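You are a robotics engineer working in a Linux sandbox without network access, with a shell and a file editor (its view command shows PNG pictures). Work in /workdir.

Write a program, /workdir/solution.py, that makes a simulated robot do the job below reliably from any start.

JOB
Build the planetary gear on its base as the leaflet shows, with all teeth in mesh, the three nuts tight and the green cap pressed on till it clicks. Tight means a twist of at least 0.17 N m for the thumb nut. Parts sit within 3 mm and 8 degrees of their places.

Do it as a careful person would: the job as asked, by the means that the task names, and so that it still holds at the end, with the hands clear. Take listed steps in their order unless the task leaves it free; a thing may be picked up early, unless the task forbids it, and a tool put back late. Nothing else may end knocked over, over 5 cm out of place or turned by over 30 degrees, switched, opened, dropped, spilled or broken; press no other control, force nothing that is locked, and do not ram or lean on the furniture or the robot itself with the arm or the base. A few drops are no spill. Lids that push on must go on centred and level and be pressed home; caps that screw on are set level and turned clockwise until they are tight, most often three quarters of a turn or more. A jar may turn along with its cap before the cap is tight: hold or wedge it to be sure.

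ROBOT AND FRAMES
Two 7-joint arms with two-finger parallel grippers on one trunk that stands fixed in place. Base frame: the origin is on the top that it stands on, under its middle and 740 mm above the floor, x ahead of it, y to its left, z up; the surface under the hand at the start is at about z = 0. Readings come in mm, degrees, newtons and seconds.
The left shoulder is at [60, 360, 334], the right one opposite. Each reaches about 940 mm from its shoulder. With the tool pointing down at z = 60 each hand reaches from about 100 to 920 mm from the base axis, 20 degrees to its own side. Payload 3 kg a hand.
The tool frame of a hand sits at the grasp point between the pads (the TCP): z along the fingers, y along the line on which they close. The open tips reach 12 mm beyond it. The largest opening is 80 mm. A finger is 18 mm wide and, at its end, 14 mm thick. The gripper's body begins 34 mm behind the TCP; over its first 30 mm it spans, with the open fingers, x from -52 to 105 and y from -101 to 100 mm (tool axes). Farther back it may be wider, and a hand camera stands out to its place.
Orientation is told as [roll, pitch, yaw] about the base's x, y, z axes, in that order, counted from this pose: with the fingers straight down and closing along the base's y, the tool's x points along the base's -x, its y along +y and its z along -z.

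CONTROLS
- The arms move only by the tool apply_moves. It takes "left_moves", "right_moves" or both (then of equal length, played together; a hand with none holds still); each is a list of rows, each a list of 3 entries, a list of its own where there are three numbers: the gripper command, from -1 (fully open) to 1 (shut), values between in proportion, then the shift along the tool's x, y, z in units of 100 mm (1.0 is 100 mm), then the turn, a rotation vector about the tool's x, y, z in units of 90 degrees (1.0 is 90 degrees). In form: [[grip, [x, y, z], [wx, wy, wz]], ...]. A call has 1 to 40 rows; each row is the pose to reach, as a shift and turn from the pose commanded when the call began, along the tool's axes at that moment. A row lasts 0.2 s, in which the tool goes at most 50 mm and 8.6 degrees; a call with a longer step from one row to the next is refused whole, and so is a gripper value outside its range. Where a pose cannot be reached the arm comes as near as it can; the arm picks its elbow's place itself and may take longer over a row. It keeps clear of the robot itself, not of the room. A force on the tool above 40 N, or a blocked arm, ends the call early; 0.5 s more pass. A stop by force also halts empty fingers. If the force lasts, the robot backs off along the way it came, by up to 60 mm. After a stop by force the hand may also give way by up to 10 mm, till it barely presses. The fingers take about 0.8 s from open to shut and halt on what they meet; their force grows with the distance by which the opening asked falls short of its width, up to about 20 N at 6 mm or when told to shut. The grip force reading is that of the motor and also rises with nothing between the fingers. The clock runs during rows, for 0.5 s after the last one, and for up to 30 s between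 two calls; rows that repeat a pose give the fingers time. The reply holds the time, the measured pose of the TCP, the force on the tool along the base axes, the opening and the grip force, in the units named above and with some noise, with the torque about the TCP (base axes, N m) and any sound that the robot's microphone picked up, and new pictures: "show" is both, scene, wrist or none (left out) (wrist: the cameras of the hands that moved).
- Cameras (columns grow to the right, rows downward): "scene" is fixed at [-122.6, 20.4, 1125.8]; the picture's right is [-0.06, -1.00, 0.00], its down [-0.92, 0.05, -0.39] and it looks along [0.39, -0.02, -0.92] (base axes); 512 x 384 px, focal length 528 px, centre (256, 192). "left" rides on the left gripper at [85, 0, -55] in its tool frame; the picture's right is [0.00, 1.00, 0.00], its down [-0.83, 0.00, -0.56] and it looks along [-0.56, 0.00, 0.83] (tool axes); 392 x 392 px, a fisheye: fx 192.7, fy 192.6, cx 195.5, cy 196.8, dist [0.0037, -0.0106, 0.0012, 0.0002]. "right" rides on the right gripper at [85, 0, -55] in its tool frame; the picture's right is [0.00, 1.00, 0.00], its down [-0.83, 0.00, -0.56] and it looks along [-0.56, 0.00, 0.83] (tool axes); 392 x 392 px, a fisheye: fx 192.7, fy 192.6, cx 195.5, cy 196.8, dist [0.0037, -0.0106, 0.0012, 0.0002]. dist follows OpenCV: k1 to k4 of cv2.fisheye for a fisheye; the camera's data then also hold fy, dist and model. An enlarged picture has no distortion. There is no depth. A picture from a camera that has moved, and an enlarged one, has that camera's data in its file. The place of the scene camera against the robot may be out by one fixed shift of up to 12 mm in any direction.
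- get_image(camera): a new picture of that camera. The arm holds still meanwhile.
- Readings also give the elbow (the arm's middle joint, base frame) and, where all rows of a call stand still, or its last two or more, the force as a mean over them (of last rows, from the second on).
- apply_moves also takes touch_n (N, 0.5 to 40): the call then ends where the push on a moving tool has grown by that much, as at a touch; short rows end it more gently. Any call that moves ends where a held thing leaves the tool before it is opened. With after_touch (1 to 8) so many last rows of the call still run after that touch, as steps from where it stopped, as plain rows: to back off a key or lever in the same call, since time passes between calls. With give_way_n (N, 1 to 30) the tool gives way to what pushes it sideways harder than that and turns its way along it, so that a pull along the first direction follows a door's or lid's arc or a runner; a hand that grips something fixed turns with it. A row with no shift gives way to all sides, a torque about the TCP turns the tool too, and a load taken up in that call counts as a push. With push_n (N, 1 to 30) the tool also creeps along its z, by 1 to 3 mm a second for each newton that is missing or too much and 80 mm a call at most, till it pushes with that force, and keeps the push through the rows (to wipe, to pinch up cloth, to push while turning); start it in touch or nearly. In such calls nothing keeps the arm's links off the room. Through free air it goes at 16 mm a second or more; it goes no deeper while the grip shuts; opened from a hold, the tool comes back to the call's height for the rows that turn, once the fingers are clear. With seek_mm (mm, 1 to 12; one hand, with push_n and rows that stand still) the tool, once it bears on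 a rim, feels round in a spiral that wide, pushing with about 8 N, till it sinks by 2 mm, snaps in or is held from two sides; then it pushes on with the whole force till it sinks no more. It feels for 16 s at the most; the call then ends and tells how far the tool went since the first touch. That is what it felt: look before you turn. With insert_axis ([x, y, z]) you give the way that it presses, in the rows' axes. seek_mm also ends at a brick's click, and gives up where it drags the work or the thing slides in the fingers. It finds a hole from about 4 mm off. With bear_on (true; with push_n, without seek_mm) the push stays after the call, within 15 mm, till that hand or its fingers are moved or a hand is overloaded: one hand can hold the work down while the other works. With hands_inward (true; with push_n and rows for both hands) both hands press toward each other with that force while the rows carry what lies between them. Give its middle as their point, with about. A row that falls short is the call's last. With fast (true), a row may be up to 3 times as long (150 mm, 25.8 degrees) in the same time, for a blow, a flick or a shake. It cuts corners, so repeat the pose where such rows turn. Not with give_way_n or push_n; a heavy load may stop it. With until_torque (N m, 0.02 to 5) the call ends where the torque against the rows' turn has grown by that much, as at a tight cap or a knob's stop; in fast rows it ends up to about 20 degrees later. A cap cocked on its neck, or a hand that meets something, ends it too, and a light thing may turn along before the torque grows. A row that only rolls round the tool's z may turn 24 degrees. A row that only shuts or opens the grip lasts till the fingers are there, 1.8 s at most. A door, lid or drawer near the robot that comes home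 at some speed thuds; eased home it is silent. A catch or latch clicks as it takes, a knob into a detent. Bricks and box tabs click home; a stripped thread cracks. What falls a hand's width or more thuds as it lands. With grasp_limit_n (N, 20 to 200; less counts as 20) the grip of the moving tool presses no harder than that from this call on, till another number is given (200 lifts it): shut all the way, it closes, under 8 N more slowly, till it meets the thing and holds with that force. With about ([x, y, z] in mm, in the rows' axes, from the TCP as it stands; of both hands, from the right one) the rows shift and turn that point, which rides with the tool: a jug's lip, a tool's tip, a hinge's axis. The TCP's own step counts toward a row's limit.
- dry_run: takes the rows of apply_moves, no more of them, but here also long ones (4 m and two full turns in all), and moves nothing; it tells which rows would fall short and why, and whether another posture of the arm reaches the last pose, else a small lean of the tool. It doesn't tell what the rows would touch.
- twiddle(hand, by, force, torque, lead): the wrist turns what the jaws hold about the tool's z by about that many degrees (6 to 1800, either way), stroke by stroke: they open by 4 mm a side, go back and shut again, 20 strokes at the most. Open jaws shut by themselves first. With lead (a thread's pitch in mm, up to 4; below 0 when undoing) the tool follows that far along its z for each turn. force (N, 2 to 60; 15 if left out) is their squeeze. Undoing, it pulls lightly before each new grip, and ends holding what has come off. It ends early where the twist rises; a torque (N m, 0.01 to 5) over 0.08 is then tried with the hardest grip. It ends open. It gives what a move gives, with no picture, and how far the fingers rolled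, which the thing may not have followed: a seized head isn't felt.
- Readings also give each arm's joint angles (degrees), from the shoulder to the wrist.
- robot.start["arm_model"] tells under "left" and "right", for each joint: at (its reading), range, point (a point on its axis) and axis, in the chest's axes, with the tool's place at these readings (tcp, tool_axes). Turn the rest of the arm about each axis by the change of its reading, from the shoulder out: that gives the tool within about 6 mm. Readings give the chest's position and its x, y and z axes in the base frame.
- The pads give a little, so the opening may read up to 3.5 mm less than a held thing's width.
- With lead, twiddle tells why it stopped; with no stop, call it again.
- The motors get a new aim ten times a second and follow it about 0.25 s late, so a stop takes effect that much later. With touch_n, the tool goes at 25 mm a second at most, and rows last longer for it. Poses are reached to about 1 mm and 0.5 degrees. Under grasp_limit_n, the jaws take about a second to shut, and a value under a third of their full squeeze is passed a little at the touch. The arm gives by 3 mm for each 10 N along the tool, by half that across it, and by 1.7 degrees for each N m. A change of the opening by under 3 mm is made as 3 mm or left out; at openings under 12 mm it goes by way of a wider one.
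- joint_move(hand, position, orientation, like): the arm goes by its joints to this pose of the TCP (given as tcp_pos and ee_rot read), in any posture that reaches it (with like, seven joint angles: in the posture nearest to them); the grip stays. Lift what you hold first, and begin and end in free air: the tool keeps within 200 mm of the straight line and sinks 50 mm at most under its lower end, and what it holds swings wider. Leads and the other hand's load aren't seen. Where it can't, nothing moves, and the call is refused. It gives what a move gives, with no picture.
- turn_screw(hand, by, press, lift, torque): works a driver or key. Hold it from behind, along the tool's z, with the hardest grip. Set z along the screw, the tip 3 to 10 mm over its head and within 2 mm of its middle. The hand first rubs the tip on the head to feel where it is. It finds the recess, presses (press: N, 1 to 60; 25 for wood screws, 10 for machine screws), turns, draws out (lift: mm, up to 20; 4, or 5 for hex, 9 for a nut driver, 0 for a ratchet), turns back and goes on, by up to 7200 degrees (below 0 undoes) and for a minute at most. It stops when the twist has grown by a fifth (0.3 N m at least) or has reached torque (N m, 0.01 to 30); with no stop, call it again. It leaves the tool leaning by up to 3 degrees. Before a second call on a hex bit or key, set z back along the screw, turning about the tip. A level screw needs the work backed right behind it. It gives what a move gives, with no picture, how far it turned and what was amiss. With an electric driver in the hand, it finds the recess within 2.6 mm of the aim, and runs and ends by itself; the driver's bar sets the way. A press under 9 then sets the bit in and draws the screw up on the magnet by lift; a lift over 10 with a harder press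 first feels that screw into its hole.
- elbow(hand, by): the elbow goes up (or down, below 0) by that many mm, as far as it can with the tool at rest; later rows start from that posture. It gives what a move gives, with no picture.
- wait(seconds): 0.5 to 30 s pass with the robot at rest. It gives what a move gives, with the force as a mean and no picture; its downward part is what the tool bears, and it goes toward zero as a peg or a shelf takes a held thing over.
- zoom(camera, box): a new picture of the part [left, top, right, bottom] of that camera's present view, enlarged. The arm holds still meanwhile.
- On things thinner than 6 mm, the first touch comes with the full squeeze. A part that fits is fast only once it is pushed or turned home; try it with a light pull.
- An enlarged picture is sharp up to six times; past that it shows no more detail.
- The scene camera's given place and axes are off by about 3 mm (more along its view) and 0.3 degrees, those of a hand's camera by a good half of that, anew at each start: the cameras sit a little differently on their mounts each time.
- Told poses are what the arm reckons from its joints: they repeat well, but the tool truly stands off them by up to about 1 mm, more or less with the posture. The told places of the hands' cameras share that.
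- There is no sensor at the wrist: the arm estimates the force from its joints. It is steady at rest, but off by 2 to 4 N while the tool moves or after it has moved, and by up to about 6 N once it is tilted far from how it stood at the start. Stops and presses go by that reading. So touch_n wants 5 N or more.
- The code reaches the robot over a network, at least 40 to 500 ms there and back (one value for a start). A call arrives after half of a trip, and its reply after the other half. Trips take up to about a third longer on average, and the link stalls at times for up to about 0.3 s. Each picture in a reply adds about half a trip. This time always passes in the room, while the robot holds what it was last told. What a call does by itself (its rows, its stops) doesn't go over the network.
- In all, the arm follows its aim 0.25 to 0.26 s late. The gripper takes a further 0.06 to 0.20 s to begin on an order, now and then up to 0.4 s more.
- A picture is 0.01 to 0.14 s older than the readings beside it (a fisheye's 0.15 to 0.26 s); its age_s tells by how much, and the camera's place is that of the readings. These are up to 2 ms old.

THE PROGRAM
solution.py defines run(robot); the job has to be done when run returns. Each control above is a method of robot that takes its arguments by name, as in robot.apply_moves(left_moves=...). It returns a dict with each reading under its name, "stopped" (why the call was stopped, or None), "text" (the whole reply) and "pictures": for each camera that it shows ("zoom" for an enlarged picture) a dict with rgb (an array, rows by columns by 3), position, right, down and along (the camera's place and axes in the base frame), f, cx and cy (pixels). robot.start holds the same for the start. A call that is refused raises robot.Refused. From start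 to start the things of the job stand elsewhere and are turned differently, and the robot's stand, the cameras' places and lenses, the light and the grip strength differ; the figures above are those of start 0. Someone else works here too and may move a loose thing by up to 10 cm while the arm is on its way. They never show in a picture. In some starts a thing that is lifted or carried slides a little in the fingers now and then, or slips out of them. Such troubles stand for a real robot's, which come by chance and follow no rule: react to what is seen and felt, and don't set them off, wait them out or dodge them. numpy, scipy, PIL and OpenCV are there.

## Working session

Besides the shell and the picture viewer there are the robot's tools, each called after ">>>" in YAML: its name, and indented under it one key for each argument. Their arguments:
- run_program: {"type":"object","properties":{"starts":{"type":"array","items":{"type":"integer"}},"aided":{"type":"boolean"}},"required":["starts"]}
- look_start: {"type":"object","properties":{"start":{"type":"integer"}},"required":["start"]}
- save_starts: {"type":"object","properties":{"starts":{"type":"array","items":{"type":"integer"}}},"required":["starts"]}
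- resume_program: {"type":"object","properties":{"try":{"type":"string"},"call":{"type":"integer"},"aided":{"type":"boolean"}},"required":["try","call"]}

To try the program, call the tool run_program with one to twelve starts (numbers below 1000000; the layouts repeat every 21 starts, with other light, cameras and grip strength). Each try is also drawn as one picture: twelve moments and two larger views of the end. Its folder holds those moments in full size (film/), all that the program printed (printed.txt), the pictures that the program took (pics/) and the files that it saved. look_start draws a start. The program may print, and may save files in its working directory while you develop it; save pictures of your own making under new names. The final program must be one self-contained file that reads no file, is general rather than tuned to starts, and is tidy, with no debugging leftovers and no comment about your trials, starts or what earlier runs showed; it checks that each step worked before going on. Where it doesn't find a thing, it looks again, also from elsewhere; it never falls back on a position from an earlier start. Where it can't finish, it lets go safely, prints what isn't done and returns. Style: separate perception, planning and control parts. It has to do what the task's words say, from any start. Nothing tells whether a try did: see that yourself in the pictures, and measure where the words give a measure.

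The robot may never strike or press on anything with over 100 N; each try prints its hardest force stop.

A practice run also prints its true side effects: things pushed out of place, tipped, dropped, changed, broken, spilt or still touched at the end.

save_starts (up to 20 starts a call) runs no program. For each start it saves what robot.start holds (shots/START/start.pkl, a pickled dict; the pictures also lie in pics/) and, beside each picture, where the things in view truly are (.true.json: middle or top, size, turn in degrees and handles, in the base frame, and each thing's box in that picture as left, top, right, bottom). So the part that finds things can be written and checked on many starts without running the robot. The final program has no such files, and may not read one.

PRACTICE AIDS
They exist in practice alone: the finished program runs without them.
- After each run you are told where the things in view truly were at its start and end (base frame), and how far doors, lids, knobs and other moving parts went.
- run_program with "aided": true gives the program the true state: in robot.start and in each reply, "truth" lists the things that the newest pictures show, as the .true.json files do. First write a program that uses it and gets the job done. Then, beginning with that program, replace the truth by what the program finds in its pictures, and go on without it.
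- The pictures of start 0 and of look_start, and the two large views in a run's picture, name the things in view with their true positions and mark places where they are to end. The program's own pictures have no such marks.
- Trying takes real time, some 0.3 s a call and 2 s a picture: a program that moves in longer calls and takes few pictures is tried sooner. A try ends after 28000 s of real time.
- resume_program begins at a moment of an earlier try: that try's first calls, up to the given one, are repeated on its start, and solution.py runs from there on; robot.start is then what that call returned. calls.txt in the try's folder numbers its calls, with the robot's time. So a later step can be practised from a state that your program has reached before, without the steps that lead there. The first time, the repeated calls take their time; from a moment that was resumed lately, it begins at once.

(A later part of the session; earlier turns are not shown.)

>>> run_program:
  starts: [33,65,35,41,68,43,75,86,77,62,89,96]

```text
start 33: the program ran to its end; ended at 1729 s after 704 calls; force stops 0; side effects: none; picture: runs/024_start33/film.png
truly, at the start (base frame, mm): bronze bush middle [402.0, 560.0, 5.0], turned -94.0 degrees; planet carrier middle [448.0, 386.0, 11.0], turned -85.0 degrees; ring gear middle [245.0, 374.0, 13.0], turned -99.0 degrees; planet gear middle [143.0, 505.0, 9.0], turned -62.0 degrees; planet gear middle [225.0, 510.0, 9.0], turned -125.0 degrees; planet gear middle [263.0, 645.0, 9.0], turned -103.0 degrees; sun gear middle [380.0, 485.0, 12.0], turned -96.0 degrees; planet carrier middle [439.0, 108.0, 11.0], turned -68.0 degrees; ring gear middle [171.0, -30.0, 13.0], turned -96.0 degrees; planet gear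 middle [299.0, -38.0, 9.0], turned -83.0 degrees; planet gear middle [392.0, -151.0, 9.0], turned -51.0 degrees; planet gear middle [309.0, -185.0, 9.0], turned -102.0 degrees; sun gear middle [255.0, -301.0, 12.0], turned -100.0 degrees; top bridge middle [543.0, -117.0, 8.0], turned -105.0 degrees; white handwheel middle [578.0, 509.0, 14.0], turned -117.0 degrees; thumb nut middle [367.0, 333.0, 7.0], turned -58.0 degrees
truly, at the end (base frame, mm): ring gear middle [303.0, 190.0, 51.0], turned -90.0 degrees; planet gear middle [259.0, 190.0, 63.0], turned -164.0 degrees; planet gear middle [313.0, 221.0, 63.0], turned -134.0 degrees; planet gear middle [313.0, 222.0, 38.0], turned -104.0 degrees; sun gear middle [295.0, 190.0, 41.0], turned -150.0 degrees; planet carrier middle [286.0, 189.0, 59.0], turned -90.0 degrees; ring gear middle [304.0, 190.0, 27.0], turned -90.0 degrees; planet gear middle [314.0, 159.0, 38.0], turned -14.0 degrees; planet gear middle [260.0, 190.0, 38.0], turned -44.0 degrees; planet gear middle [313.0, 159.0, 63.0], turned -106.0 degrees; sun gear middle [295.0, 190.0, 66.0], turned -90.0 degrees; top bridge middle [314.0, 191.0, 72.0], turned -90.0 degrees; white handwheel middle [295.0, 190.0, 87.0], turned -89.0 degrees; thumb nut middle [258.0, 254.0, 86.0], turned -65.0 degrees; thumb nut middle [369.0, 190.0, 86.0], turned -140.0 degrees; thumb nut middle [258.0, 126.0, 86.0], turned -87.0 degrees
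[196 512] Trouble: the fingers missed the sun.
[704 1729] The gear is built.

start 65: the program ran to its end; ended at 1236 s after 654 calls; force stops 0; side effects: none; picture: runs/024_start65/film.png
truly, at the start (base frame, mm): bronze bush middle [549.0, 283.0, 5.0], turned -95.0 degrees; planet carrier middle [389.0, 189.0, 11.0], turned -99.0 degrees; ring gear middle [161.0, 212.0, 13.0], turned -89.0 degrees; planet gear middle [179.0, 355.0, 9.0], turned -126.0 degrees; planet gear middle [282.0, 293.0, 9.0], turned -60.0 degrees; planet gear middle [285.0, 458.0, 9.0], turned -124.0 degrees; sun gear middle [283.0, 190.0, 12.0], turned -88.0 degrees; planet carrier middle [425.0, -157.0, 11.0], turned -103.0 degrees; ring gear middle [252.0, -228.0, 13.0], turned -70.0 degrees; planet gear middle [220.0, -375.0, 9.0], turned -87.0 degrees; planet gear middle [281.0, -363.0, 9.0], turned -78.0 degrees; planet gear middle [265.0, -470.0, 9.0], turned -78.0 degrees; sun gear middle [349.0, -450.0, 12.0], turned -112.0 degrees; top bridge middle [500.0, -328.0, 8.0], turned -115.0 degrees; white handwheel middle [503.0, 384.0, 14.0], turned -123.0 degrees; thumb nut middle [408.0, 39.0, 7.0], turned -118.0 degrees
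truly, at the end (base frame, mm): bronze bush middle [295.0, -10.0, 18.0], turned -165.0 degrees; planet carrier middle [287.0, -10.0, 59.0], turned -90.0 degrees; ring gear middle [291.0, -2.0, 51.0], turned 30.0 degrees; planet gear middle [260.0, -10.0, 63.0], turned -105.0 degrees; planet gear middle [313.0, -41.0, 38.0], turned -77.0 degrees; planet gear middle [313.0, 21.0, 38.0], turned -164.0 degrees; sun gear middle [295.0, -10.0, 66.0], turned -90.0 degrees; planet carrier middle [286.0, -10.0, 34.0], turned -90.0 degrees; ring gear middle [290.0, -18.0, 27.0], turned 150.0 degrees; planet gear middle [314.0, 22.0, 63.0], turned -73.0 degrees; planet gear middle [314.0, -41.0, 63.0], turned -46.0 degrees; planet gear middle [259.0, -10.0, 38.0], turned -45.0 degrees; sun gear middle [296.0, -10.0, 41.0], turned -91.0 degrees; top bridge middle [314.0, -10.0, 72.0], turned -90.0 degrees; white handwheel middle [295.0, -10.0, 87.0], turned -151.0 degrees; thumb nut middle [258.0, -74.0, 86.0], turned -178.0 degrees
[654 1236] The gear is built.

start 35: the program ran to its end; ended at 2896 s after 895 calls; force stops 1, the hardest at 45 N; side effects: none; picture: runs/024_start35/film.png
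truly, at the start (base frame, mm): bronze bush middle [464.0, 289.0, 5.0], turned -87.0 degrees; planet carrier middle [373.0, 211.0, 11.0], turned -106.0 degrees; ring gear middle [191.0, 159.0, 13.0], turned -70.0 degrees; planet gear middle [241.0, 345.0, 9.0], turned -116.0 degrees; planet gear middle [338.0, 339.0, 9.0], turned -64.0 degrees; planet gear middle [343.0, 434.0, 9.0], turned -90.0 degrees; sun gear middle [414.0, 342.0, 12.0], turned -83.0 degrees; planet carrier middle [428.0, -178.0, 11.0], turned -108.0 degrees; ring gear middle [257.0, -166.0, 13.0], turned -67.0 degrees; planet gear middle [214.0, -315.0, 9.0], turned -82.0 degrees; planet gear middle [308.0, -376.0, 9.0], turned -90.0 degrees; planet gear middle [210.0, -419.0, 9.0], turned -84.0 degrees; sun gear middle [365.0, -466.0, 12.0], turned -69.0 degrees; top bridge middle [470.0, -331.0, 8.0], turned -88.0 degrees; white handwheel middle [529.0, 358.0, 14.0], turned -79.0 degrees; thumb nut middle [407.0, 12.0, 7.0], turned -90.0 degrees
truly, at the end (base frame, mm): bronze bush middle [295.0, -10.0, 19.0], turned -131.0 degrees; planet carrier middle [286.0, -9.0, 59.0], turned -90.0 degrees; ring gear middle [290.0, -2.0, 52.0], turned 30.0 degrees; planet gear middle [313.0, 22.0, 63.0], turned -135.0 degrees; planet gear middle [313.0, -41.0, 38.0], turned -74.0 degrees; sun gear middle [295.0, -10.0, 41.0], turned -91.0 degrees; planet carrier middle [286.0, -10.0, 34.0], turned -90.0 degrees; ring gear middle [304.0, -10.0, 27.0], turned -90.0 degrees; planet gear middle [259.0, -9.0, 63.0], turned -105.0 degrees; planet gear middle [259.0, -10.0, 38.0], turned -45.0 degrees; planet gear middle [313.0, -41.0, 63.0], turned -76.0 degrees; sun gear middle [295.0, -9.0, 66.0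], turned -30.0 degrees; top bridge middle [246.0, -136.0, 17.0], turned -138.0 degrees; white handwheel middle [624.0, 325.0, 14.0], turned -77.0 degrees; thumb nut middle [407.0, 12.0, 7.0], turned -90.0 degrees; thumb nut middle [456.0, 400.0, 7.0], turned -88.0 degrees
[26 65] Trouble: the left arm was stopped: stopped in row 10 (left hand): the held thing left the tool; the commanded pose is now the measured one.
[71 150] Trouble: the left arm was stopped: stopped in row 10 (left hand): the held thing left the tool; the commanded pose is now the measured one.
[352 706] Trouble: the left arm was stopped: stopped in row 14 (left hand): the held thing left the tool; the commanded pose is now the measured one.
[513 1021] Trouble: the right arm was stopped: stopped in row 12 (right hand): the force on the tool passed its limit at 45 N (the readings are from after the stop); the commanded pose is now the measured one.
[545 1134] Trouble: a bridge is not where it was.
[585 1340] Trouble: a bridge is not where it was.
[624 1554] Trouble: a bridge is not where it was.
[663 1766] Trouble: a bridge is not where it was.
[698 1978] Trouble: no bridge is within reach.
[719 2043] Trouble: a bridge is not where it was.
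[758 2269] Trouble: a bridge is not where it was.
[797 2449] Trouble: a bridge is not where it was.
[836 2634] Trouble: a bridge is not where it was.
[870 2820] Trouble: no bridge is within reach.
[891 2874] Trouble: a bridge is not where it was.
[895 2896] Not done: stopped because a bridge is not where it was; not built in: bridge, nut a, nut b, nut c, wheel, cap.

start 41: the program ran to its end; ended at 1072 s after 605 calls; force stops 0; side effects: none; picture: runs/024_start41/film.png
truly, at the start (base frame, mm): bronze bush middle [543.0, 258.0, 5.0], turned -123.0 degrees; planet carrier middle [422.0, 194.0, 11.0], turned -90.0 degrees; ring gear middle [282.0, 179.0, 13.0], turned -96.0 degrees; planet gear middle [375.0, 321.0, 9.0], turned -92.0 degrees; planet gear middle [262.0, 457.0, 9.0], turned -125.0 degrees; sun gear middle [433.0, 279.0, 12.0], turned -91.0 degrees; planet carrier middle [382.0, -131.0, 11.0], turned -97.0 degrees; ring gear middle [189.0, -193.0, 13.0], turned -73.0 degrees; planet gear middle [256.0, -325.0, 9.0], turned -79.0 degrees; planet gear middle [364.0, -250.0, 9.0], turned -96.0 degrees; planet gear middle [334.0, -349.0, 9.0], turned -120.0 degrees; sun gear middle [377.0, -492.0, 12.0], turned -88.0 degrees; top bridge middle [509.0, -339.0, 8.0], turned -93.0 degrees; white handwheel middle [484.0, 351.0, 14.0], turned -108.0 degrees; thumb nut middle [433.0, 15.0, 7.0], turned -55.0 degrees; thumb nut middle [369.0, 448.0, 7.0], turned -125.0 degrees
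truly, at the end (base frame, mm): ring gear middle [304.0, -10.0, 27.0], turned -90.0 degrees; planet gear middle [260.0, -10.0, 63.0], turned -107.0 degrees; planet gear middle [314.0, 21.0, 38.0], turned -105.0 degrees; planet gear middle [314.0, 21.0, 63.0], turned -133.0 degrees; sun gear middle [296.0, -10.0, 41.0], turned -90.0 degrees; planet carrier middle [287.0, -10.0, 59.0], turned -90.0 degrees; ring gear middle [304.0, -10.0, 51.0], turned -90.0 degrees; planet gear middle [314.0, -41.0, 63.0], turned -75.0 degrees; planet gear middle [313.0, -41.0, 38.0], turned -74.0 degrees; planet gear middle [260.0, -10.0, 38.0], turned -105.0 degrees; sun gear middle [296.0, -11.0, 66.0], turned -30.0 degrees; top bridge middle [314.0, -10.0, 72.0], turned -90.0 degrees; white handwheel middle [296.0, -11.0, 87.0], turned -90.0 degrees; thumb nut middle [258.0, -74.0, 86.0], turned -107.0 degrees; thumb nut middle [258.0, 54.0, 86.0], turned -168.0 degrees; thumb nut middle [369.0, -10.0, 86.0], turned -128.0 degrees
[605 1072] The gear is built.

start 68: the simulator could not run this start; take another

start 43: the program ran to its end; ended at 1242 s after 598 calls; force stops 0; side effects: none; picture: runs/024_start43/film.png
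truly, at the start (base frame, mm): bronze bush middle [462.0, 324.0, 5.0], turned -89.0 degrees; planet carrier middle [383.0, 204.0, 11.0], turned -83.0 degrees; ring gear middle [212.0, 130.0, 13.0], turned -103.0 degrees; planet gear middle [171.0, 306.0, 9.0], turned -78.0 degrees; planet gear middle [319.0, 330.0, 9.0], turned -74.0 degrees; planet gear middle [342.0, 458.0, 9.0], turned -118.0 degrees; sun gear middle [382.0, 289.0, 12.0], turned -91.0 degrees; planet carrier middle [408.0, -183.0, 11.0], turned -120.0 degrees; ring gear middle [256.0, -193.0, 13.0], turned -98.0 degrees; planet gear middle [204.0, -377.0, 9.0], turned -120.0 degrees; planet gear middle [337.0, -343.0, 9.0], turned -73.0 degrees; planet gear middle [291.0, -443.0, 9.0], turned -101.0 degrees; sun gear middle [387.0, -431.0, 12.0], turned -64.0 degrees; top bridge middle [515.0, -339.0, 8.0], turned -99.0 degrees; white handwheel middle [552.0, 286.0, 14.0], turned -87.0 degrees; thumb nut middle [382.0, 102.0, 7.0], turned -74.0 degrees
truly, at the end (base frame, mm): ring gear middle [303.0, -10.0, 51.0], turned -90.0 degrees; planet gear middle [259.0, -10.0, 63.0], turned -75.0 degrees; planet gear middle [260.0, -9.0, 38.0], turned -74.0 degrees; planet gear middle [313.0, 22.0, 38.0], turned -135.0 degrees; sun gear middle [295.0, -9.0, 41.0], turned -90.0 degrees; planet carrier middle [286.0, -10.0, 59.0], turned -90.0 degrees; ring gear middle [304.0, -10.0, 27.0], turned -90.0 degrees; planet gear middle [313.0, 21.0, 63.0], turned -104.0 degrees; planet gear middle [313.0, -41.0, 38.0], turned -76.0 degrees; planet gear middle [313.0, -41.0, 63.0], turned -76.0 degrees; sun gear middle [295.0, -10.0, 66.0], turned -30.0 degrees; top bridge middle [314.0, -10.0, 72.0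], turned -90.0 degrees; white handwheel middle [295.0, -10.0, 87.0], turned -90.0 degrees; thumb nut middle [258.0, 54.0, 86.0], turned -100.0 degrees; thumb nut middle [369.0, -10.0, 86.0], turned -117.0 degrees; thumb nut middle [258.0, -74.0, 86.0], turned -84.0 degrees
[598 1241] The gear is built.

start 75: the program ran to its end; ended at 1703 s after 531 calls; force stops 0; side effects: gear ring is still touched; picture: runs/024_start75/film.png
truly, at the start (base frame, mm): bronze bush middle [402.0, 560.0, 5.0], turned -94.0 degrees; planet carrier middle [448.0, 386.0, 11.0], turned -85.0 degrees; ring gear middle [245.0, 374.0, 13.0], turned -99.0 degrees; planet gear middle [143.0, 504.0, 9.0], turned -62.0 degrees; planet gear middle [225.0, 510.0, 9.0], turned -125.0 degrees; planet gear middle [263.0, 645.0, 9.0], turned -103.0 degrees; sun gear middle [380.0, 485.0, 12.0], turned -96.0 degrees; planet carrier middle [439.0, 108.0, 11.0], turned -68.0 degrees; ring gear middle [171.0, -30.0, 13.0], turned -96.0 degrees; planet gear middle [299.0, -38.0, 9.0], turned -83.0 degrees; planet gear middle [392.0, -151.0, 9.0], turned -51.0 degrees; planet gear middle [309.0, -185.0, 9.0], turned -102.0 degrees; sun gear middle [255.0, -301.0, 12.0], turned -100.0 degrees; top bridge middle [543.0, -117.0, 8.0], turned -105.0 degrees; white handwheel middle [578.0, 509.0, 14.0], turned -117.0 degrees; thumb nut middle [367.0, 333.0, 7.0], turned -58.0 degrees
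truly, at the end (base frame, mm): planet carrier middle [300.0, 198.0, 34.0], turned 150.0 degrees; ring gear middle [246.0, 374.0, 110.0], turned -100.0 degrees; planet gear middle [143.0, 504.0, 9.0], turned -62.0 degrees; planet gear middle [225.0, 510.0, 9.0], turned -125.0 degrees; planet gear middle [313.0, 222.0, 38.0], turned -106.0 degrees; sun gear middle [295.0, 191.0, 41.0], turned -151.0 degrees; planet carrier middle [286.0, 191.0, 59.0], turned -91.0 degrees; ring gear middle [304.0, 191.0, 27.0], turned -90.0 degrees; planet gear middle [313.0, 159.0, 38.0], turned -75.0 degrees; planet gear middle [259.0, 191.0, 38.0], turned -45.0 degrees; planet gear middle [309.0, -185.0, 9.0], turned -102.0 degrees; sun gear middle [255.0, -301.0, 12.0], turned -100.0 degrees; top bridge middle [543.0, -117.0, 8.0], turned -105.0 degrees; white handwheel middle [578.0, 509.0, 14.0], turned -117.0 degrees; thumb nut middle [367.0, 333.0, 7.0], turned -58.0 degrees; thumb nut middle [471.0, 536.0, 7.0], turned -117.0 degrees
[202 541] Trouble: the left arm was stopped: stopped in row 9 (left hand): the held thing left the tool; the commanded pose is now the measured one.
[231 605] Trouble: the fingers missed the sun.
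[283 846] Trouble: the fingers missed the sun.
[335 1077] Trouble: the fingers missed the sun.
[388 1307] Trouble: the fingers missed the sun.
[491 1652] Trouble: the right arm was stopped: fell short.
[494 1656] Trouble: the right arm was stopped: fell short.
[497 1660] Trouble: the right arm was stopped: fell short.
[500 1664] Trouble: the right arm was stopped: fell short.
[503 1668] Trouble: the right arm was stopped: fell short.
[506 1672] Trouble: the right arm was stopped: fell short.
[509 1675] Trouble: the right arm was stopped: fell short.
[512 1679] Trouble: the right arm was stopped: fell short.
[515 1683] Trouble: the right arm was stopped: fell short.
[518 1686] Trouble: the right arm was stopped: fell short.
[521 1690] Trouble: the right arm was stopped: fell short.
[524 1694] Trouble: the right arm was stopped: fell short.
[527 1698] Trouble while withdrawing: the right arm was stopped: fell short.
[530 1701] Trouble while withdrawing: the right arm was stopped: fell short.
[531 1703] Trouble while withdrawing: the right arm was stopped: fell short.
[531 1703] Not done: stopped because the right arm was stopped: fell short; not built in: ring 2, planet 2a, planet 2b, planet 2c, sun 2, bridge, nut a, nut b, nut c, wheel, cap.

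start 86: the program ran to its end; ended at 1300 s after 701 calls; force stops 0; side effects: none; picture: runs/024_start86/film.png
truly, at the start (base frame, mm): bronze bush middle [549.0, 283.0, 5.0], turned -95.0 degrees; planet carrier middle [389.0, 189.0, 11.0], turned -99.0 degrees; ring gear middle [161.0, 212.0, 13.0], turned -89.0 degrees; planet gear middle [179.0, 355.0, 9.0], turned -126.0 degrees; planet gear middle [282.0, 293.0, 9.0], turned -60.0 degrees; planet gear middle [285.0, 458.0, 9.0], turned -124.0 degrees; sun gear middle [283.0, 190.0, 12.0], turned -88.0 degrees; planet carrier middle [425.0, -157.0, 11.0], turned -103.0 degrees; ring gear middle [252.0, -228.0, 13.0], turned -70.0 degrees; planet gear middle [220.0, -375.0, 9.0], turned -87.0 degrees; planet gear middle [281.0, -363.0, 9.0], turned -78.0 degrees; planet gear middle [265.0, -470.0, 9.0], turned -78.0 degrees; sun gear middle [349.0, -450.0, 12.0], turned -112.0 degrees; top bridge middle [500.0, -328.0, 8.0], turned -115.0 degrees; white handwheel middle [503.0, 384.0, 14.0], turned -123.0 degrees; thumb nut middle [408.0, 39.0, 7.0], turned -118.0 degrees
truly, at the end (base frame, mm): ring gear middle [290.0, -2.0, 51.0], turned 30.0 degrees; planet gear middle [260.0, -10.0, 63.0], turned -107.0 degrees; planet gear middle [312.0, -41.0, 38.0], turned -75.0 degrees; planet gear middle [313.0, 21.0, 38.0], turned -165.0 degrees; sun gear middle [295.0, -11.0, 66.0], turned -89.0 degrees; planet carrier middle [287.0, -10.0, 59.0], turned -90.0 degrees; ring gear middle [303.0, -10.0, 26.0], turned -90.0 degrees; planet gear middle [313.0, 21.0, 63.0], turned -73.0 degrees; planet gear middle [313.0, -41.0, 63.0], turned -46.0 degrees; planet gear middle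 [259.0, -10.0, 38.0], turned -44.0 degrees; sun gear middle [295.0, -10.0, 41.0], turned -90.0 degrees; top bridge middle [313.0, -10.0, 72.0], turned -90.0 degrees; white handwheel middle [295.0, -11.0, 87.0], turned -149.0 degrees; thumb nut middle [258.0, -74.0, 86.0], turned 173.0 degrees; thumb nut middle [258.0, 54.0, 86.0], turned -125.0 degrees; thumb nut middle [369.0, -10.0, 86.0], turned -128.0 degrees
[42 84] Trouble: the carrier does not lie as it did.
[269 453] Trouble: the ring has slid too far in the fingers.
[701 1300] The gear is built.

start 77: the program ran to its end; ended at 1055 s after 584 calls; force stops 0; side effects: none; picture: runs/024_start77/film.png
truly, at the start (base frame, mm): bronze bush middle [463.0, 289.0, 5.0], turned -87.0 degrees; planet carrier middle [372.0, 211.0, 11.0], turned -106.0 degrees; ring gear middle [191.0, 159.0, 13.0], turned -70.0 degrees; planet gear middle [241.0, 345.0, 9.0], turned -116.0 degrees; planet gear middle [338.0, 339.0, 9.0], turned -64.0 degrees; planet gear middle [342.0, 434.0, 9.0], turned -90.0 degrees; sun gear middle [414.0, 342.0, 12.0], turned -83.0 degrees; planet carrier middle [428.0, -178.0, 11.0], turned -108.0 degrees; ring gear middle [257.0, -166.0, 13.0], turned -67.0 degrees; planet gear middle [214.0, -314.0, 9.0], turned -82.0 degrees; planet gear middle [308.0, -376.0, 9.0], turned -90.0 degrees; planet gear middle [210.0, -419.0, 9.0], turned -84.0 degrees; sun gear middle [365.0, -466.0, 12.0], turned -69.0 degrees; top bridge middle [470.0, -331.0, 8.0], turned -88.0 degrees; white handwheel middle [529.0, 358.0, 14.0], turned -79.0 degrees; thumb nut middle [407.0, 13.0, 7.0], turned -90.0 degrees
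truly, at the end (base frame, mm): ring gear middle [304.0, -10.0, 51.0], turned -90.0 degrees; planet gear middle [314.0, 22.0, 63.0], turned -134.0 degrees; planet gear middle [313.0, -41.0, 38.0], turned -74.0 degrees; sun gear middle [295.0, -10.0, 41.0], turned -91.0 degrees; ring gear middle [304.0, -10.0, 27.0], turned -90.0 degrees; planet gear middle [260.0, -9.0, 63.0], turned -105.0 degrees; planet gear middle [259.0, -10.0, 38.0], turned -46.0 degrees; planet gear middle [313.0, -41.0, 63.0], turned -76.0 degrees; sun gear middle [295.0, -9.0, 66.0], turned -30.0 degrees; top bridge middle [313.0, -10.0, 72.0], turned -90.0 degrees; white handwheel middle [529.0, 358.0, 14.0], turned -79.0 degrees; thumb nut middle [407.0, 13.0, 7.0], turned -90.0 degrees; thumb nut middle [369.0, -10.0, 86.0], turned -124.0 degrees; thumb nut middle [258.0, -74.0, 86.0], turned -106.0 degrees; green centre cap middle [416.0, 472.0, 8.0], turned -74.0 degrees; tall black workpiece middle [335.0, 795.0, 19.0], turned 90.0 degrees
[523 852] Trouble: no nut is within reach.
[533 892] Trouble: no nut is within reach.
[538 910] Trouble: no nut is within reach.
[542 921] Trouble: no nut is within reach.
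[546 931] Trouble: no nut is within reach.
[550 944] Trouble: no nut is within reach.
[554 956] Trouble: no nut is within reach.
[558 968] Trouble: no nut is within reach.
[562 979] Trouble: no nut is within reach.
[566 991] Trouble: no nut is within reach.
[570 1002] Trouble: no nut is within reach.
[574 1013] Trouble: no nut is within reach.
[578 1025] Trouble: no nut is within reach.
[582 1037] Trouble: no nut is within reach.
[584 1055] Not done: stopped because no nut is within reach; not built in: nut b, wheel, cap.

start 62: the program ran to its end; ended at 1091 s after 604 calls; force stops 0; side effects: none; picture: runs/024_start62/film.png
truly, at the start (base frame, mm): bronze bush middle [543.0, 258.0, 5.0], turned -123.0 degrees; planet carrier middle [422.0, 194.0, 11.0], turned -90.0 degrees; ring gear middle [282.0, 179.0, 13.0], turned -96.0 degrees; planet gear middle [232.0, 346.0, 9.0], turned -91.0 degrees; planet gear middle [375.0, 321.0, 9.0], turned -92.0 degrees; planet gear middle [262.0, 457.0, 9.0], turned -125.0 degrees; sun gear middle [433.0, 279.0, 12.0], turned -91.0 degrees; planet carrier middle [382.0, -131.0, 11.0], turned -97.0 degrees; ring gear middle [189.0, -193.0, 13.0], turned -73.0 degrees; planet gear middle [256.0, -325.0, 9.0], turned -79.0 degrees; planet gear middle [364.0, -250.0, 9.0], turned -96.0 degrees; planet gear middle [334.0, -349.0, 9.0], turned -120.0 degrees; sun gear middle [377.0, -492.0, 12.0], turned -88.0 degrees; top bridge middle [509.0, -339.0, 8.0], turned -93.0 degrees; white handwheel middle [484.0, 351.0, 14.0], turned -108.0 degrees; thumb nut middle [433.0, 15.0, 7.0], turned -55.0 degrees
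truly, at the end (base frame, mm): ring gear middle [304.0, -10.0, 26.0], turned -90.0 degrees; planet gear middle [260.0, -10.0, 63.0], turned -107.0 degrees; planet gear middle [313.0, 21.0, 38.0], turned -106.0 degrees; planet gear middle [313.0, 22.0, 63.0], turned -164.0 degrees; sun gear middle [295.0, -9.0, 41.0], turned -90.0 degrees; planet carrier middle [287.0, -10.0, 59.0], turned -90.0 degrees; ring gear middle [304.0, -9.0, 51.0], turned -90.0 degrees; planet gear middle [313.0, -41.0, 63.0], turned -75.0 degrees; planet gear middle [313.0, -41.0, 38.0], turned -75.0 degrees; planet gear middle [260.0, -10.0, 38.0], turned -104.0 degrees; sun gear middle [296.0, -11.0, 66.0], turned -30.0 degrees; top bridge middle [313.0, -10.0, 72.0], turned -90.0 degrees; white handwheel middle [295.0, -11.0, 87.0], turned -90.0 degrees; thumb nut middle [258.0, -74.0, 86.0], turned -118.0 degrees; thumb nut middle [258.0, 54.0, 86.0], turned -178.0 degrees; thumb nut middle [369.0, -10.0, 86.0], turned -139.0 degrees
[604 1091] The gear is built.

start 89: the program ran to its end; ended at 1784 s after 768 calls; force stops 0; side effects: none; picture: runs/024_start89/film.png
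truly, at the start (base frame, mm): bronze bush middle [486.0, 258.0, 5.0], turned -100.0 degrees; planet carrier middle [393.0, 203.0, 11.0], turned -96.0 degrees; ring gear middle [206.0, 99.0, 13.0], turned -61.0 degrees; planet gear middle [343.0, 350.0, 9.0], turned -107.0 degrees; sun gear middle [303.0, 272.0, 12.0], turned -117.0 degrees; planet carrier middle [394.0, -189.0, 11.0], turned -79.0 degrees; ring gear middle [236.0, -151.0, 13.0], turned -92.0 degrees; planet gear middle [175.0, -306.0, 9.0], turned -75.0 degrees; planet gear middle [222.0, -390.0, 9.0], turned -103.0 degrees; planet gear middle [303.0, -350.0, 9.0], turned -62.0 degrees; sun gear middle [417.0, -472.0, 12.0], turned -90.0 degrees; top bridge middle [467.0, -346.0, 8.0], turned -89.0 degrees; white handwheel middle [520.0, 369.0, 14.0], turned -111.0 degrees; thumb nut middle [409.0, -15.0, 7.0], turned -55.0 degrees; thumb nut middle [405.0, 361.0, 7.0], turned -82.0 degrees; thumb nut middle [582.0, -416.0, 7.0], turned -60.0 degrees
truly, at the end (base frame, mm): bronze bush middle [295.0, -10.0, 19.0], turned -80.0 degrees; planet carrier middle [286.0, -10.0, 34.0], turned -90.0 degrees; ring gear middle [205.0, 98.0, 13.0], turned -61.0 degrees; planet gear middle [174.0, 280.0, 9.0], turned -73.0 degrees; planet gear middle [343.0, 350.0, 9.0], turned -107.0 degrees; planet gear middle [153.0, 437.0, 9.0], turned -120.0 degrees; sun gear middle [303.0, 272.0, 12.0], turned -117.0 degrees; planet carrier middle [394.0, -189.0, 11.0], turned -79.0 degrees; ring gear middle [435.0, 497.0, 13.0], turned 42.0 degrees; planet gear middle [175.0, -306.0, 9.0], turned -75.0 degrees; planet gear middle [222.0, -390.0, 9.0], turned -103.0 degrees; planet gear middle [303.0, -350.0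, 9.0], turned -62.0 degrees; sun gear middle [417.0, -472.0, 12.0], turned -90.0 degrees; top bridge middle [467.0, -346.0, 8.0], turned -89.0 degrees; white handwheel middle [520.0, 369.0, 14.0], turned -111.0 degrees; thumb nut middle [409.0, -15.0, 7.0], turned -55.0 degrees
[99 189] Trouble: the ring has slid too far in the fingers.
[166 346] Trouble: the ring 1 does not go into its place.
[232 493] Trouble: the ring 1 does not go into its place.
[255 549] Trouble: the fingers met something above the ring.
[331 751] Trouble: the ring 1 does not go into its place.
[393 892] Trouble: the ring has slid too far in the fingers.
[441 1017] Trouble: the ring has slid too far in the fingers.
[509 1174] Trouble: the ring 1 does not go into its place.
[571 1320] Trouble: the ring has slid too far in the fingers.
[621 1434] Trouble: the ring has slid too far in the fingers.
[690 1605] Trouble: the ring 1 does not go into its place.
[758 1762] Trouble: the ring 1 does not go into its place.
[768 1784] Not done: stopped because the ring 1 does not go into its place; not built in: ring 1, planet 1a, planet 1b, planet 1c, sun 1, carrier 2, ring 2, planet 2a, planet 2b, planet 2c, sun 2, bridge, nut a, nut b, nut c, wheel, cap.

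start 96: the program ran to its end; ended at 1244 s after 637 calls; force stops 0; side effects: none; picture: runs/024_start96/film.png
truly, at the start (base frame, mm): bronze bush middle [402.0, 560.0, 5.0], turned -94.0 degrees; planet carrier middle [448.0, 386.0, 11.0], turned -85.0 degrees; ring gear middle [245.0, 374.0, 13.0], turned -99.0 degrees; planet gear middle [143.0, 504.0, 9.0], turned -62.0 degrees; planet gear middle [225.0, 510.0, 9.0], turned -125.0 degrees; planet gear middle [263.0, 645.0, 9.0], turned -103.0 degrees; sun gear middle [380.0, 485.0, 12.0], turned -96.0 degrees; planet carrier middle [439.0, 108.0, 11.0], turned -68.0 degrees; planet gear middle [299.0, -38.0, 9.0], turned -83.0 degrees; planet gear middle [392.0, -151.0, 9.0], turned -51.0 degrees; planet gear middle [309.0, -185.0, 9.0], turned -102.0 degrees; sun gear middle [255.0, -301.0, 12.0], turned -100.0 degrees; top bridge middle [543.0, -117.0, 8.0], turned -105.0 degrees; white handwheel middle [578.0, 509.0, 14.0], turned -117.0 degrees; thumb nut middle [367.0, 333.0, 7.0], turned -58.0 degrees; thumb nut middle [471.0, 536.0, 7.0], turned -117.0 degrees
truly, at the end (base frame, mm): planet carrier middle [300.0, 198.0, 34.0], turned 150.0 degrees; ring gear middle [291.0, 183.0, 51.0], turned 150.0 degrees; planet gear middle [259.0, 190.0, 63.0], turned 165.0 degrees; planet gear middle [313.0, 221.0, 63.0], turned -135.0 degrees; planet carrier middle [286.0, 190.0, 59.0], turned -90.0 degrees; ring gear middle [304.0, 190.0, 26.0], turned -90.0 degrees; planet gear middle [313.0, 159.0, 38.0], turned -74.0 degrees; planet gear middle [260.0, 190.0, 38.0], turned -44.0 degrees; planet gear middle [313.0, 159.0, 63.0], turned -104.0 degrees; sun gear middle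 [295.0, 190.0, 66.0], turned -90.0 degrees; top bridge middle [314.0, 191.0, 72.0], turned -90.0 degrees; white handwheel middle [578.0, 509.0, 14.0], turned -117.0 degrees; thumb nut middle [258.0, 254.0, 86.0], turned -83.0 degrees; thumb nut middle [369.0, 190.0, 86.0], turned -159.0 degrees; thumb nut middle [258.0, 126.0, 86.0], turned -107.0 degrees; green centre cap middle [446.0, 679.0, 8.0], turned -128.0 degrees
[137 288] Trouble: the left arm was stopped: stopped in row 14 (left hand): the held thing left the tool; the commanded pose is now the measured one.
[623 1230] Trouble: the right arm was stopped: fell short.
[624 1231] Trouble: the right arm was stopped: fell short.
[625 1232] Trouble: the right arm was stopped: fell short.
[626 1233] Trouble: the right arm was stopped: fell short.
[627 1234] Trouble: the right arm was stopped: fell short.
[628 1235] Trouble: the right arm was stopped: fell short.
[629 1236] Trouble: the right arm was stopped: fell short.
[630 1237] Trouble: the right arm was stopped: fell short.
[631 1238] Trouble: the right arm was stopped: fell short.
[632 1239] Trouble: the right arm was stopped: fell short.
[633 1240] Trouble: the right arm was stopped: fell short.
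[634 1241] Trouble: the right arm was stopped: fell short.
[635 1242] Trouble while withdrawing: the right arm was stopped: fell short.
[636 1243] Trouble while withdrawing: the right arm was stopped: fell short.
[637 1244] Trouble while withdrawing: the right arm was stopped: fell short.
[637 1244] Not done: stopped because the right arm was stopped: fell short; not built in: wheel, cap.
```

```bash
cd /workdir; for r in runs/024*; do echo $r $(grep WALL $r/log.txt | tail -1 | cut -c1-100) $(stat -c %y $r/film.png | cut -c12-19); done; cat dev/lg.sh; grep -n "" runs/024_start96/log.txt | grep -v "GEAR\|  dry" | awk -F'[][ ]' '$2>=608 && $2<=624' | cut -c1-300
```

```text
runs/024_start33 [675 1671] === FILL ['cap'] WALL 66.2 cpu 297 00:00:00
runs/024_start35 [874 2828] === FILL ['bridge'] WALL 97.7 cpu 1259 00:00:00
runs/024_start41 [577 1025] === FILL ['cap'] WALL 44.2 cpu 76 00:00:00
runs/024_start43 [570 1187] === FILL ['cap'] WALL 47.3 cpu 77 00:00:00
runs/024_start62 [576 1044] === FILL ['cap'] WALL 43.5 cpu 77 00:00:00
runs/024_start65 [626 1186] === FILL ['cap'] WALL 51.9 cpu 96 00:00:00
runs/024_start75 [476 1616] === FILL ['ring 2'] WALL 54.9 cpu 665 00:00:00
runs/024_start77 [582 1037] === FILL ['nut b'] WALL 42.8 cpu 220 00:00:00
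runs/024_start86 [673 1251] === FILL ['cap'] WALL 52.9 cpu 115 00:00:00
runs/024_start89 [702 1630] === FILL ['ring 1'] WALL 53.9 cpu 265 00:00:00
runs/024_start96 [622 1228] === FILL ['wheel'] WALL 54.3 cpu 142 00:00:00
#!/bin/bash
# brief log: lg.sh run [from] [to]
f=$(ls -d /workdir/runs/$1*)/log.txt
awk -v a=${2:-0} -v b=${3:-99999} '{n=substr($1,2)+0; if ($1=="PRINT"||(n>=a&&n<=b)) print}' $f | grep -E "${4:-FILL|PLAN|SIGHT|HELD|GEAR|SEAT|LOWER|PRINT|stopped|push_n|twidd|dry |\|}" | cut -c1-${5:-260}
707:[608 1179]   apply r 17  [256.8, 254.1, 100.9] [0.0, 0.6, 2.4] F [-4.7, -4.1, 1.6] T [-0.06, 0.21, 0.02] o 23.5 q [39, 42, 36, 104, -32, 46, 90]  
708:[609 1184]   apply r 17  [258.9, 255.4, 100.9] [-0.2, 0.2, -72.5] F [0.8, 3.0, 1.1] T [-0.27, 0.07, -0.03] o 31.5 q [17, 67, 69, 100, -69, 67, -180]  
709:[610 1188]   apply r 17  [256.8, 254.2, 99.5] [0.0, 0.5, 2.3] F [-4.7, -5.6, -1.7] T [-0.19, 0.03, 0.09] o 24.0 q [40, 42, 36, 104, -32, 46, 89]  
710:[611 1192]   apply r 17  [258.9, 255.5, 99.6] [-0.2, 0.0, -72.8] F [1.2, 0.8, 0.9] T [-0.16, 0.09, -0.04] o 32.0 q [17, 67, 69, 100, -69, 67, -179]  
711:[612 1197]   apply r 17  [257.1, 254.2, 98.8] [0.0, 0.7, 2.8] F [-5.8, -4.7, -0.5] T [-0.24, -0.05, 0.08] o 23.5 q [39, 42, 36, 104, -32, 46, 89]  
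712:[613 1201]   apply r 17  [259.1, 255.6, 98.8] [-0.3, 0.2, -73.0] F [1.1, 1.3, 0.2] T [-0.23, 0.08, 0.05] o 31.5 q [17, 67, 69, 100, -69, 67, -179]  
713:[614 1205]   apply r 17  [257.0, 253.9, 99.1] [0.1, 0.6, 3.0] F [-5.1, -6.4, 1.3] T [0.05, 0.15, -0.01] o 23.8 q [39, 42, 36, 104, -33, 46, 89]  
714:[615 1210]   apply r 17  [259.0, 255.3, 98.7] [-0.1, 0.2, -72.8] F [0.7, 0.4, 1.6] T [-0.09, 0.2, 0.03] o 31.8 q [17, 67, 69, 100, -69, 67, -179]  
715:[616 1212]   apply r 6  [258.4, 254.8, 98.3] [-0.3, 0.1, -105.2] F [-1.7, -1.7, 1.8] T [-0.12, 0.13, -0.14] o 23.5 q [18, 65, 67, 100, -67, 64, -147]  
716:[617 1220]   apply r 36  [260.1, 254.4, 98.0] [-0.2, 0.4, 4.8] F [2.9, -2.1, 0.6] T [-0.06, 0.12, 0.25] o 24.0 q [39, 42, 36, 103, -33, 46, 87]  
717:[618 1223]   apply r 8  [258.7, 255.3, 97.5] [0.5, 0.0, 85.0] F [0.5, 1.4, -1.3] T [-0.17, 0.14, 0.03] o 32.0 q [29, 49, 49, 102, -46, 51, 14]  
718:[619 1225]   apply r 18 {'until_torque': 0.17} [258.2, 256.0, 97.6] [0.5, 0.0, 82.8] F [0.1, 2.0, 1.4] T [-0.16, 0.23, -0.23] o 23.5 q [30, 49, 48, 102, -45, 51, 16] stopped in row 5 (right hand): the torque grew by the amount asked; the commanded pose is now the measured one 
719:[620 1225]   zoom {'camera': 'right', 'box': [152, 186, 248, 283]}
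721:[620 1225]        ring 1 0.64 (0.9,0.1) -0.6 | ring 2 0.85 (0.9,-0.4) -0.6 | bridge 0.99 (1.1,-0.0) 0.0
722:[620 1225] NUT GAP 0.6
723:[621 1227]   apply r 1  [258.2, 255.9, 97.5] [0.5, 0.1, 83.0] F [1.5, 0.7, 1.1] T [-0.12, 0.28, -0.01] o 31.5 q [30, 49, 48, 102, -45, 51, 16]  
724:[622 1228]   apply r 4  [258.2, 255.8, 125.2] [0.5, 0.0, 83.0] F [0.0, 1.5, -1.8] T [-0.17, 0.0, 0.14] o 31.5 q [28, 46, 50, 102, -43, 53, 15]  
725:[622 1228] === FILL ['wheel'] WALL 54.3 cpu 142
726:[623 1230]   apply r 8  [258.4, 255.8, 189.5] [0.5, 0.1, 83.0] F [0.6, 0.1, 1.1] T [-0.07, 0.13, 0.02] o 31.5 q [26, 40, 54, 102, -38, 58, 12]  right hand out of reach, approached as far as the arm can: row 7 (row 7: the arm would meet the other arm; short by 10.0 mm and 0.0 degrees)
728:[624 1231]   apply r 4  [258.4, 255.7, 190.5] [0.5, 0.1, 83.0] F [1.6, 0.6, 0.1] T [-0.15, 0.17, 0.05] o 31.5 q [26, 40, 55, 102, -38, 58, 12]  right hand out of reach, approached as far as the arm can: row 2 (row 2: the arm would meet the other arm; short by 7.0 mm and 0.0 degrees)
```

```bash
cd /workdir; grep -v "GEAR" runs/024_start75/log.txt | awk -F'[][ ]' '$2>=474 && $2<=494' | cut -c1-270; echo; grep -v "GEAR" runs/024_start77/log.txt | awk -F'[][ ]' '$2>=515 && $2<=534' | cut -c1-300
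```

```text
[475 1616]   apply l 8  [337.1, 181.7, 152.1] [0.0, -0.2, -10.0] F [-0.6, -0.7, -1.8] T [0.03, 0.04, 0.02] o 77.0 q [-1, -20, 41, 168, 26, 30, 5]  
[476 1616]   zoom {'camera': 'left', 'box': [118, 40, 280, 203]}
[476 1616]        carrier 1 0.47 (0.2,0.9) -0.6 | ring 1 0.69 (0.3,0.7) -0.0 | p1c 0.72 (-0.2,0.6) 0.6 | p1a 0.75 (0.3,0.6) -0.7 | p1b 0.82 (0.2,0.9) -0.5 | sun 1 0.70 (0.0,0.7) -0.9 | carrier 2 0.68 (-0.3,0.9) -0.9
[476 1616] === FILL ['ring 2'] WALL 54.9 cpu 665
[477 1620]   apply l 7  [336.4, 182.0, 200.2] [0.0, -0.3, -10.0] F [0.1, -1.0, -2.3] T [-0.02, 0.09, -0.01] o 77.0 q [1, -31, 38, 166, 28, 43, 3]  
[478 1625]   apply l 18  [342.6, 642.1, 301.0] [0.0, 0.1, 45.2] F [1.7, -1.3, -1.2] T [0.03, 0.22, 0.11] o 77.0 q [-49, -24, 4, 148, 2, 56, -1]  
[479 1625]   dry right right hand would fall short: row 9 (row 9: the arm would meet the other arm; short by 10.0 mm and 1.0 degrees; another posture of the arm reaches the last pose)
[481 1625] PLAN ring 2 right cost 19.6 lean 0 tilt 0>0 [281.5 339.3  27. ] [733.  72.  27. 163.] -> [244.74 156.    66.32] [548.  70.  66.  55.]
[482 1632]   apply r 21  [610.6, -169.2, 268.0] [0.0, 0.2, 107.7] F [0.9, 0.6, -1.0] T [-0.1, 0.18, 0.06] o 28.0 q [8, 10, 11, 116, -3, 54, -87]  
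[483 1640]   apply r 22  [283.5, 339.7, 108.9] [0.3, 0.1, -125.3] F [2.5, 2.2, 0.0] T [-0.09, 0.39, 0.03] o 28.0 q [32, 72, 65, 75, -65, 72, -136]  
[484 1640]   zoom {'camera': 'right', 'box': [54, 94, 230, 268]}
[484 1640] SIGHT ring support 0.80 [235.64 376.11   0.  ] yaw -8.8 tilt 0.0 moved [2.64 2.86 0.  ]
[486 1640] PLAN ring 2 right cost 19.7 lean 0 tilt 0>0 [284.86 343.21  27.  ] [738.  72.  27. 164.] -> [244.74 156.    66.32] [548.  70.  66.  55.]
[487 1644]   apply r 7  [286.8, 343.7, 66.4] [0.2, -0.2, -124.1] F [2.6, 0.6, -0.7] T [-0.17, 0.44, 0.22] o 28.0 q [35, 75, 62, 72, -66, 70, -138]  
[488 1646]   apply r 2  [286.8, 343.6, 56.1] [0.2, -0.2, -124.1] F [2.5, -0.4, 0.2] T [-0.03, 0.39, 0.17] o 28.0 q [35, 76, 61, 71, -66, 69, -138]  
[489 1648]   apply r 7 {'touch_n': 8.0} [285.9, 343.5, 24.8] [0.2, -0.2, -123.7] F [0.3, -0.1, 1.3] T [0.06, 0.07, 0.21] o 28.0 q [36, 78, 59, 70, -67, 67, -138]  
[490 1650]   apply r 2  [285.7, 343.5, 24.8] [0.1, -0.2, -123.6] F [-0.2, -0.6, 1.0] T [0.13, 0.06, 0.21] o 13.3 q [36, 78, 59, 70, -67, 67, -138]  
[491 1652]   apply r 23  [286.0, 343.4, 107.6] [0.2, -0.3, -123.6] F [4.7, -0.9, -0.7] T [0.13, 0.52, 0.01] o 13.3 q [33, 73, 66, 73, -66, 74, -138]  right hand out of reach, approached as far as the arm can: row 4 (row 4: the arm would meet the other arm; short by 10.0
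[492 1653]   apply r 2  [285.7, 343.3, 106.9] [-0.1, -0.1, -123.6] F [4.2, -1.3, -0.5] T [0.19, 0.49, 0.05] o 13.3 q [33, 73, 66, 73, -66, 73, -138]  
[494 1656]   apply r 25  [286.2, 343.0, 122.4] [-0.1, -0.1, -123.6] F [1.7, -0.2, -0.8] T [0.01, 0.3, -0.1] o 13.3 q [29, 85, 83, 73, -83, 85, -135]  right hand out of reach, approached as far as the arm can: row 3 (row 3: the arm would meet the other arm; short by 5.0 

[515 831]   apply r 14  [258.4, -73.9, 97.9] [0.3, -0.2, 43.4] F [5.4, 4.8, -1.4] T [0.01, -0.2, -0.07] o 23.5 q [27, -2, 29, 166, 3, 16, 9]  
[516 835]   apply r 17  [258.2, -74.4, 97.9] [-0.1, 0.2, -52.9] F [4.7, 2.2, -0.6] T [0.03, 0.12, 0.11] o 23.6 q [23, -2, 34, 165, 4, 16, 105]  
[517 840]   apply r 15  [257.8, -74.0, 98.2] [0.2, -0.4, -179.9] F [0.5, 0.8, -0.3] T [-0.03, 0.11, -0.08] o 31.6 q [32, -2, 24, 165, 3, 16, -127]  
[518 845]   apply r 24  [257.9, -74.2, 98.8] [0.0, 0.1, 27.1] F [1.3, -0.9, 4.1] T [0.05, 0.06, 0.14] o 23.3 q [26, -2, 30, 165, 3, 16, 26]  
[519 848]   apply r 8  [256.8, -74.3, 97.3] [0.4, 0.0, 107.0] F [1.3, 0.3, 0.0] T [0.04, 0.11, -0.09] o 31.3 q [29, -1, 27, 165, 3, 16, -54]  
[520 849]   apply r 18 {'until_torque': 0.17} [257.8, -73.7, 97.8] [0.2, -0.2, 106.5] F [1.5, 0.0, 0.2] T [-0.03, 0.16, -0.39] o 24.0 q [29, -1, 27, 165, 3, 16, -54] stopped in row 4 (right hand): the torque grew by the amount asked; the commanded pose is now the measured one 
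[521 849]   zoom {'camera': 'right', 'box': [149, 193, 245, 289]}
[521 849]        carrier 1 0.12 (1.2,2.4) -1.7 | ring 1 0.76 (0.5,0.1) 0.2 | p1b 0.79 (1.3,-0.1) 0.1 | sun 1 0.43 (1.0,-0.9) -0.6 | ring 2 0.77 (0.8,0.4) -0.2 | p2b 0.79 (1.7,1.1) 1.2 | bridge 0.95 (0.1,-0.3) 0.5
[521 849] NUT GAP 0.9
[522 851]   apply r 1  [257.8, -73.7, 97.7] [0.1, -0.2, 106.8] F [0.7, 0.3, 0.1] T [-0.01, 0.1, -0.2] o 32.0 q [29, -1, 27, 165, 3, 16, -54]  
[523 852]   apply r 4  [258.0, -74.2, 126.0] [0.1, -0.2, 106.8] F [1.3, -0.9, 0.3] T [0.17, 0.19, -0.08] o 32.0 q [32, -8, 26, 166, 10, 22, -59]  
[523 852] === FILL ['nut b'] WALL 35.5 cpu 76
[523 852] PLAN none
[524 860]   apply r 8  [258.3, -73.9, 199.7] [0.1, -0.2, 106.8] F [1.3, 1.6, -0.5] T [-0.22, 0.15, -0.13] o 32.0 q [35, -24, 23, 164, 14, 39, -62]  
[525 864]   apply r 20  [432.0, -298.7, 329.9] [0.1, 20.2, 0.7] F [1.3, 2.9, -1.8] T [-0.23, 0.19, 0.04] o 80.1 q [-4, -17, 11, 135, 5, 82, 4]  
[526 868]   apply l 15  [426.9, 299.1, 330.3] [0.2, 19.7, 0.2] F [0.1, -0.2, -0.2] T [-0.13, 0.16, -0.03] o 80.1 q [-13, -19, 20, 136, 8, 82, 2]  
[527 868]   get_image {'camera': 'left'}
[528 868]   get_image {'camera': 'right'}
[528 868] SURVEY base [294.36 -10.53   2.27] yaw 0.0 tilt 0.0 leaflet [496.  35.   4.] [('wheel', [528.0, 358.0], 10), ('cap', [415.0, 469.0], 0), ('nut', [406.0, 11.0], 0)] doubtful [] astray []
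[528 868] === FILL ['nut b'] WALL 36.8 cpu 89
[529 889]   apply r 15  [347.6, -642.4, 300.1] [-0.2, 0.0, -44.5] F [0.9, -0.3, 0.0] T [0.06, 0.1, -0.12] o 80.1 q [-32, -24, -12, 148, -6, 56, 5]  
[531 889] PLAN relay nut left cost 17.9 lean 12 tilt 0>0 [405.98  21.33  18.61] [484. -44.  19.  44.] -> [419.86 109.45  18.61] [439. -35.  19.  45.]
[532 892]   apply l 15  [415.1, 20.8, 67.9] [0.1, 12.0, 0.2] F [1.3, 0.7, 0.7] T [-0.05, -0.05, 0.11] o 60.0 q [8, 26, 32, 132, -10, 35, 48]  
[533 892]   zoom {'camera': 'left', 'box': [146, 167, 220, 241]}
[533 892] SIGHT nut support 0.97 [405.72  12.26   0.  ] yaw -0.0 tilt 0.0 moved [-0.4   0.93  0.  ]
[533 892] PLAN none
[533 892] PLAN none
[534 903]   apply l 9  [414.2, 20.7, 200.7] [0.0, 12.0, 0.2] F [1.1, -1.5, -0.2] T [0.11, 0.18, -0.07] o 60.0 q [2, 7, 39, 131, 4, 52, 39]  
```

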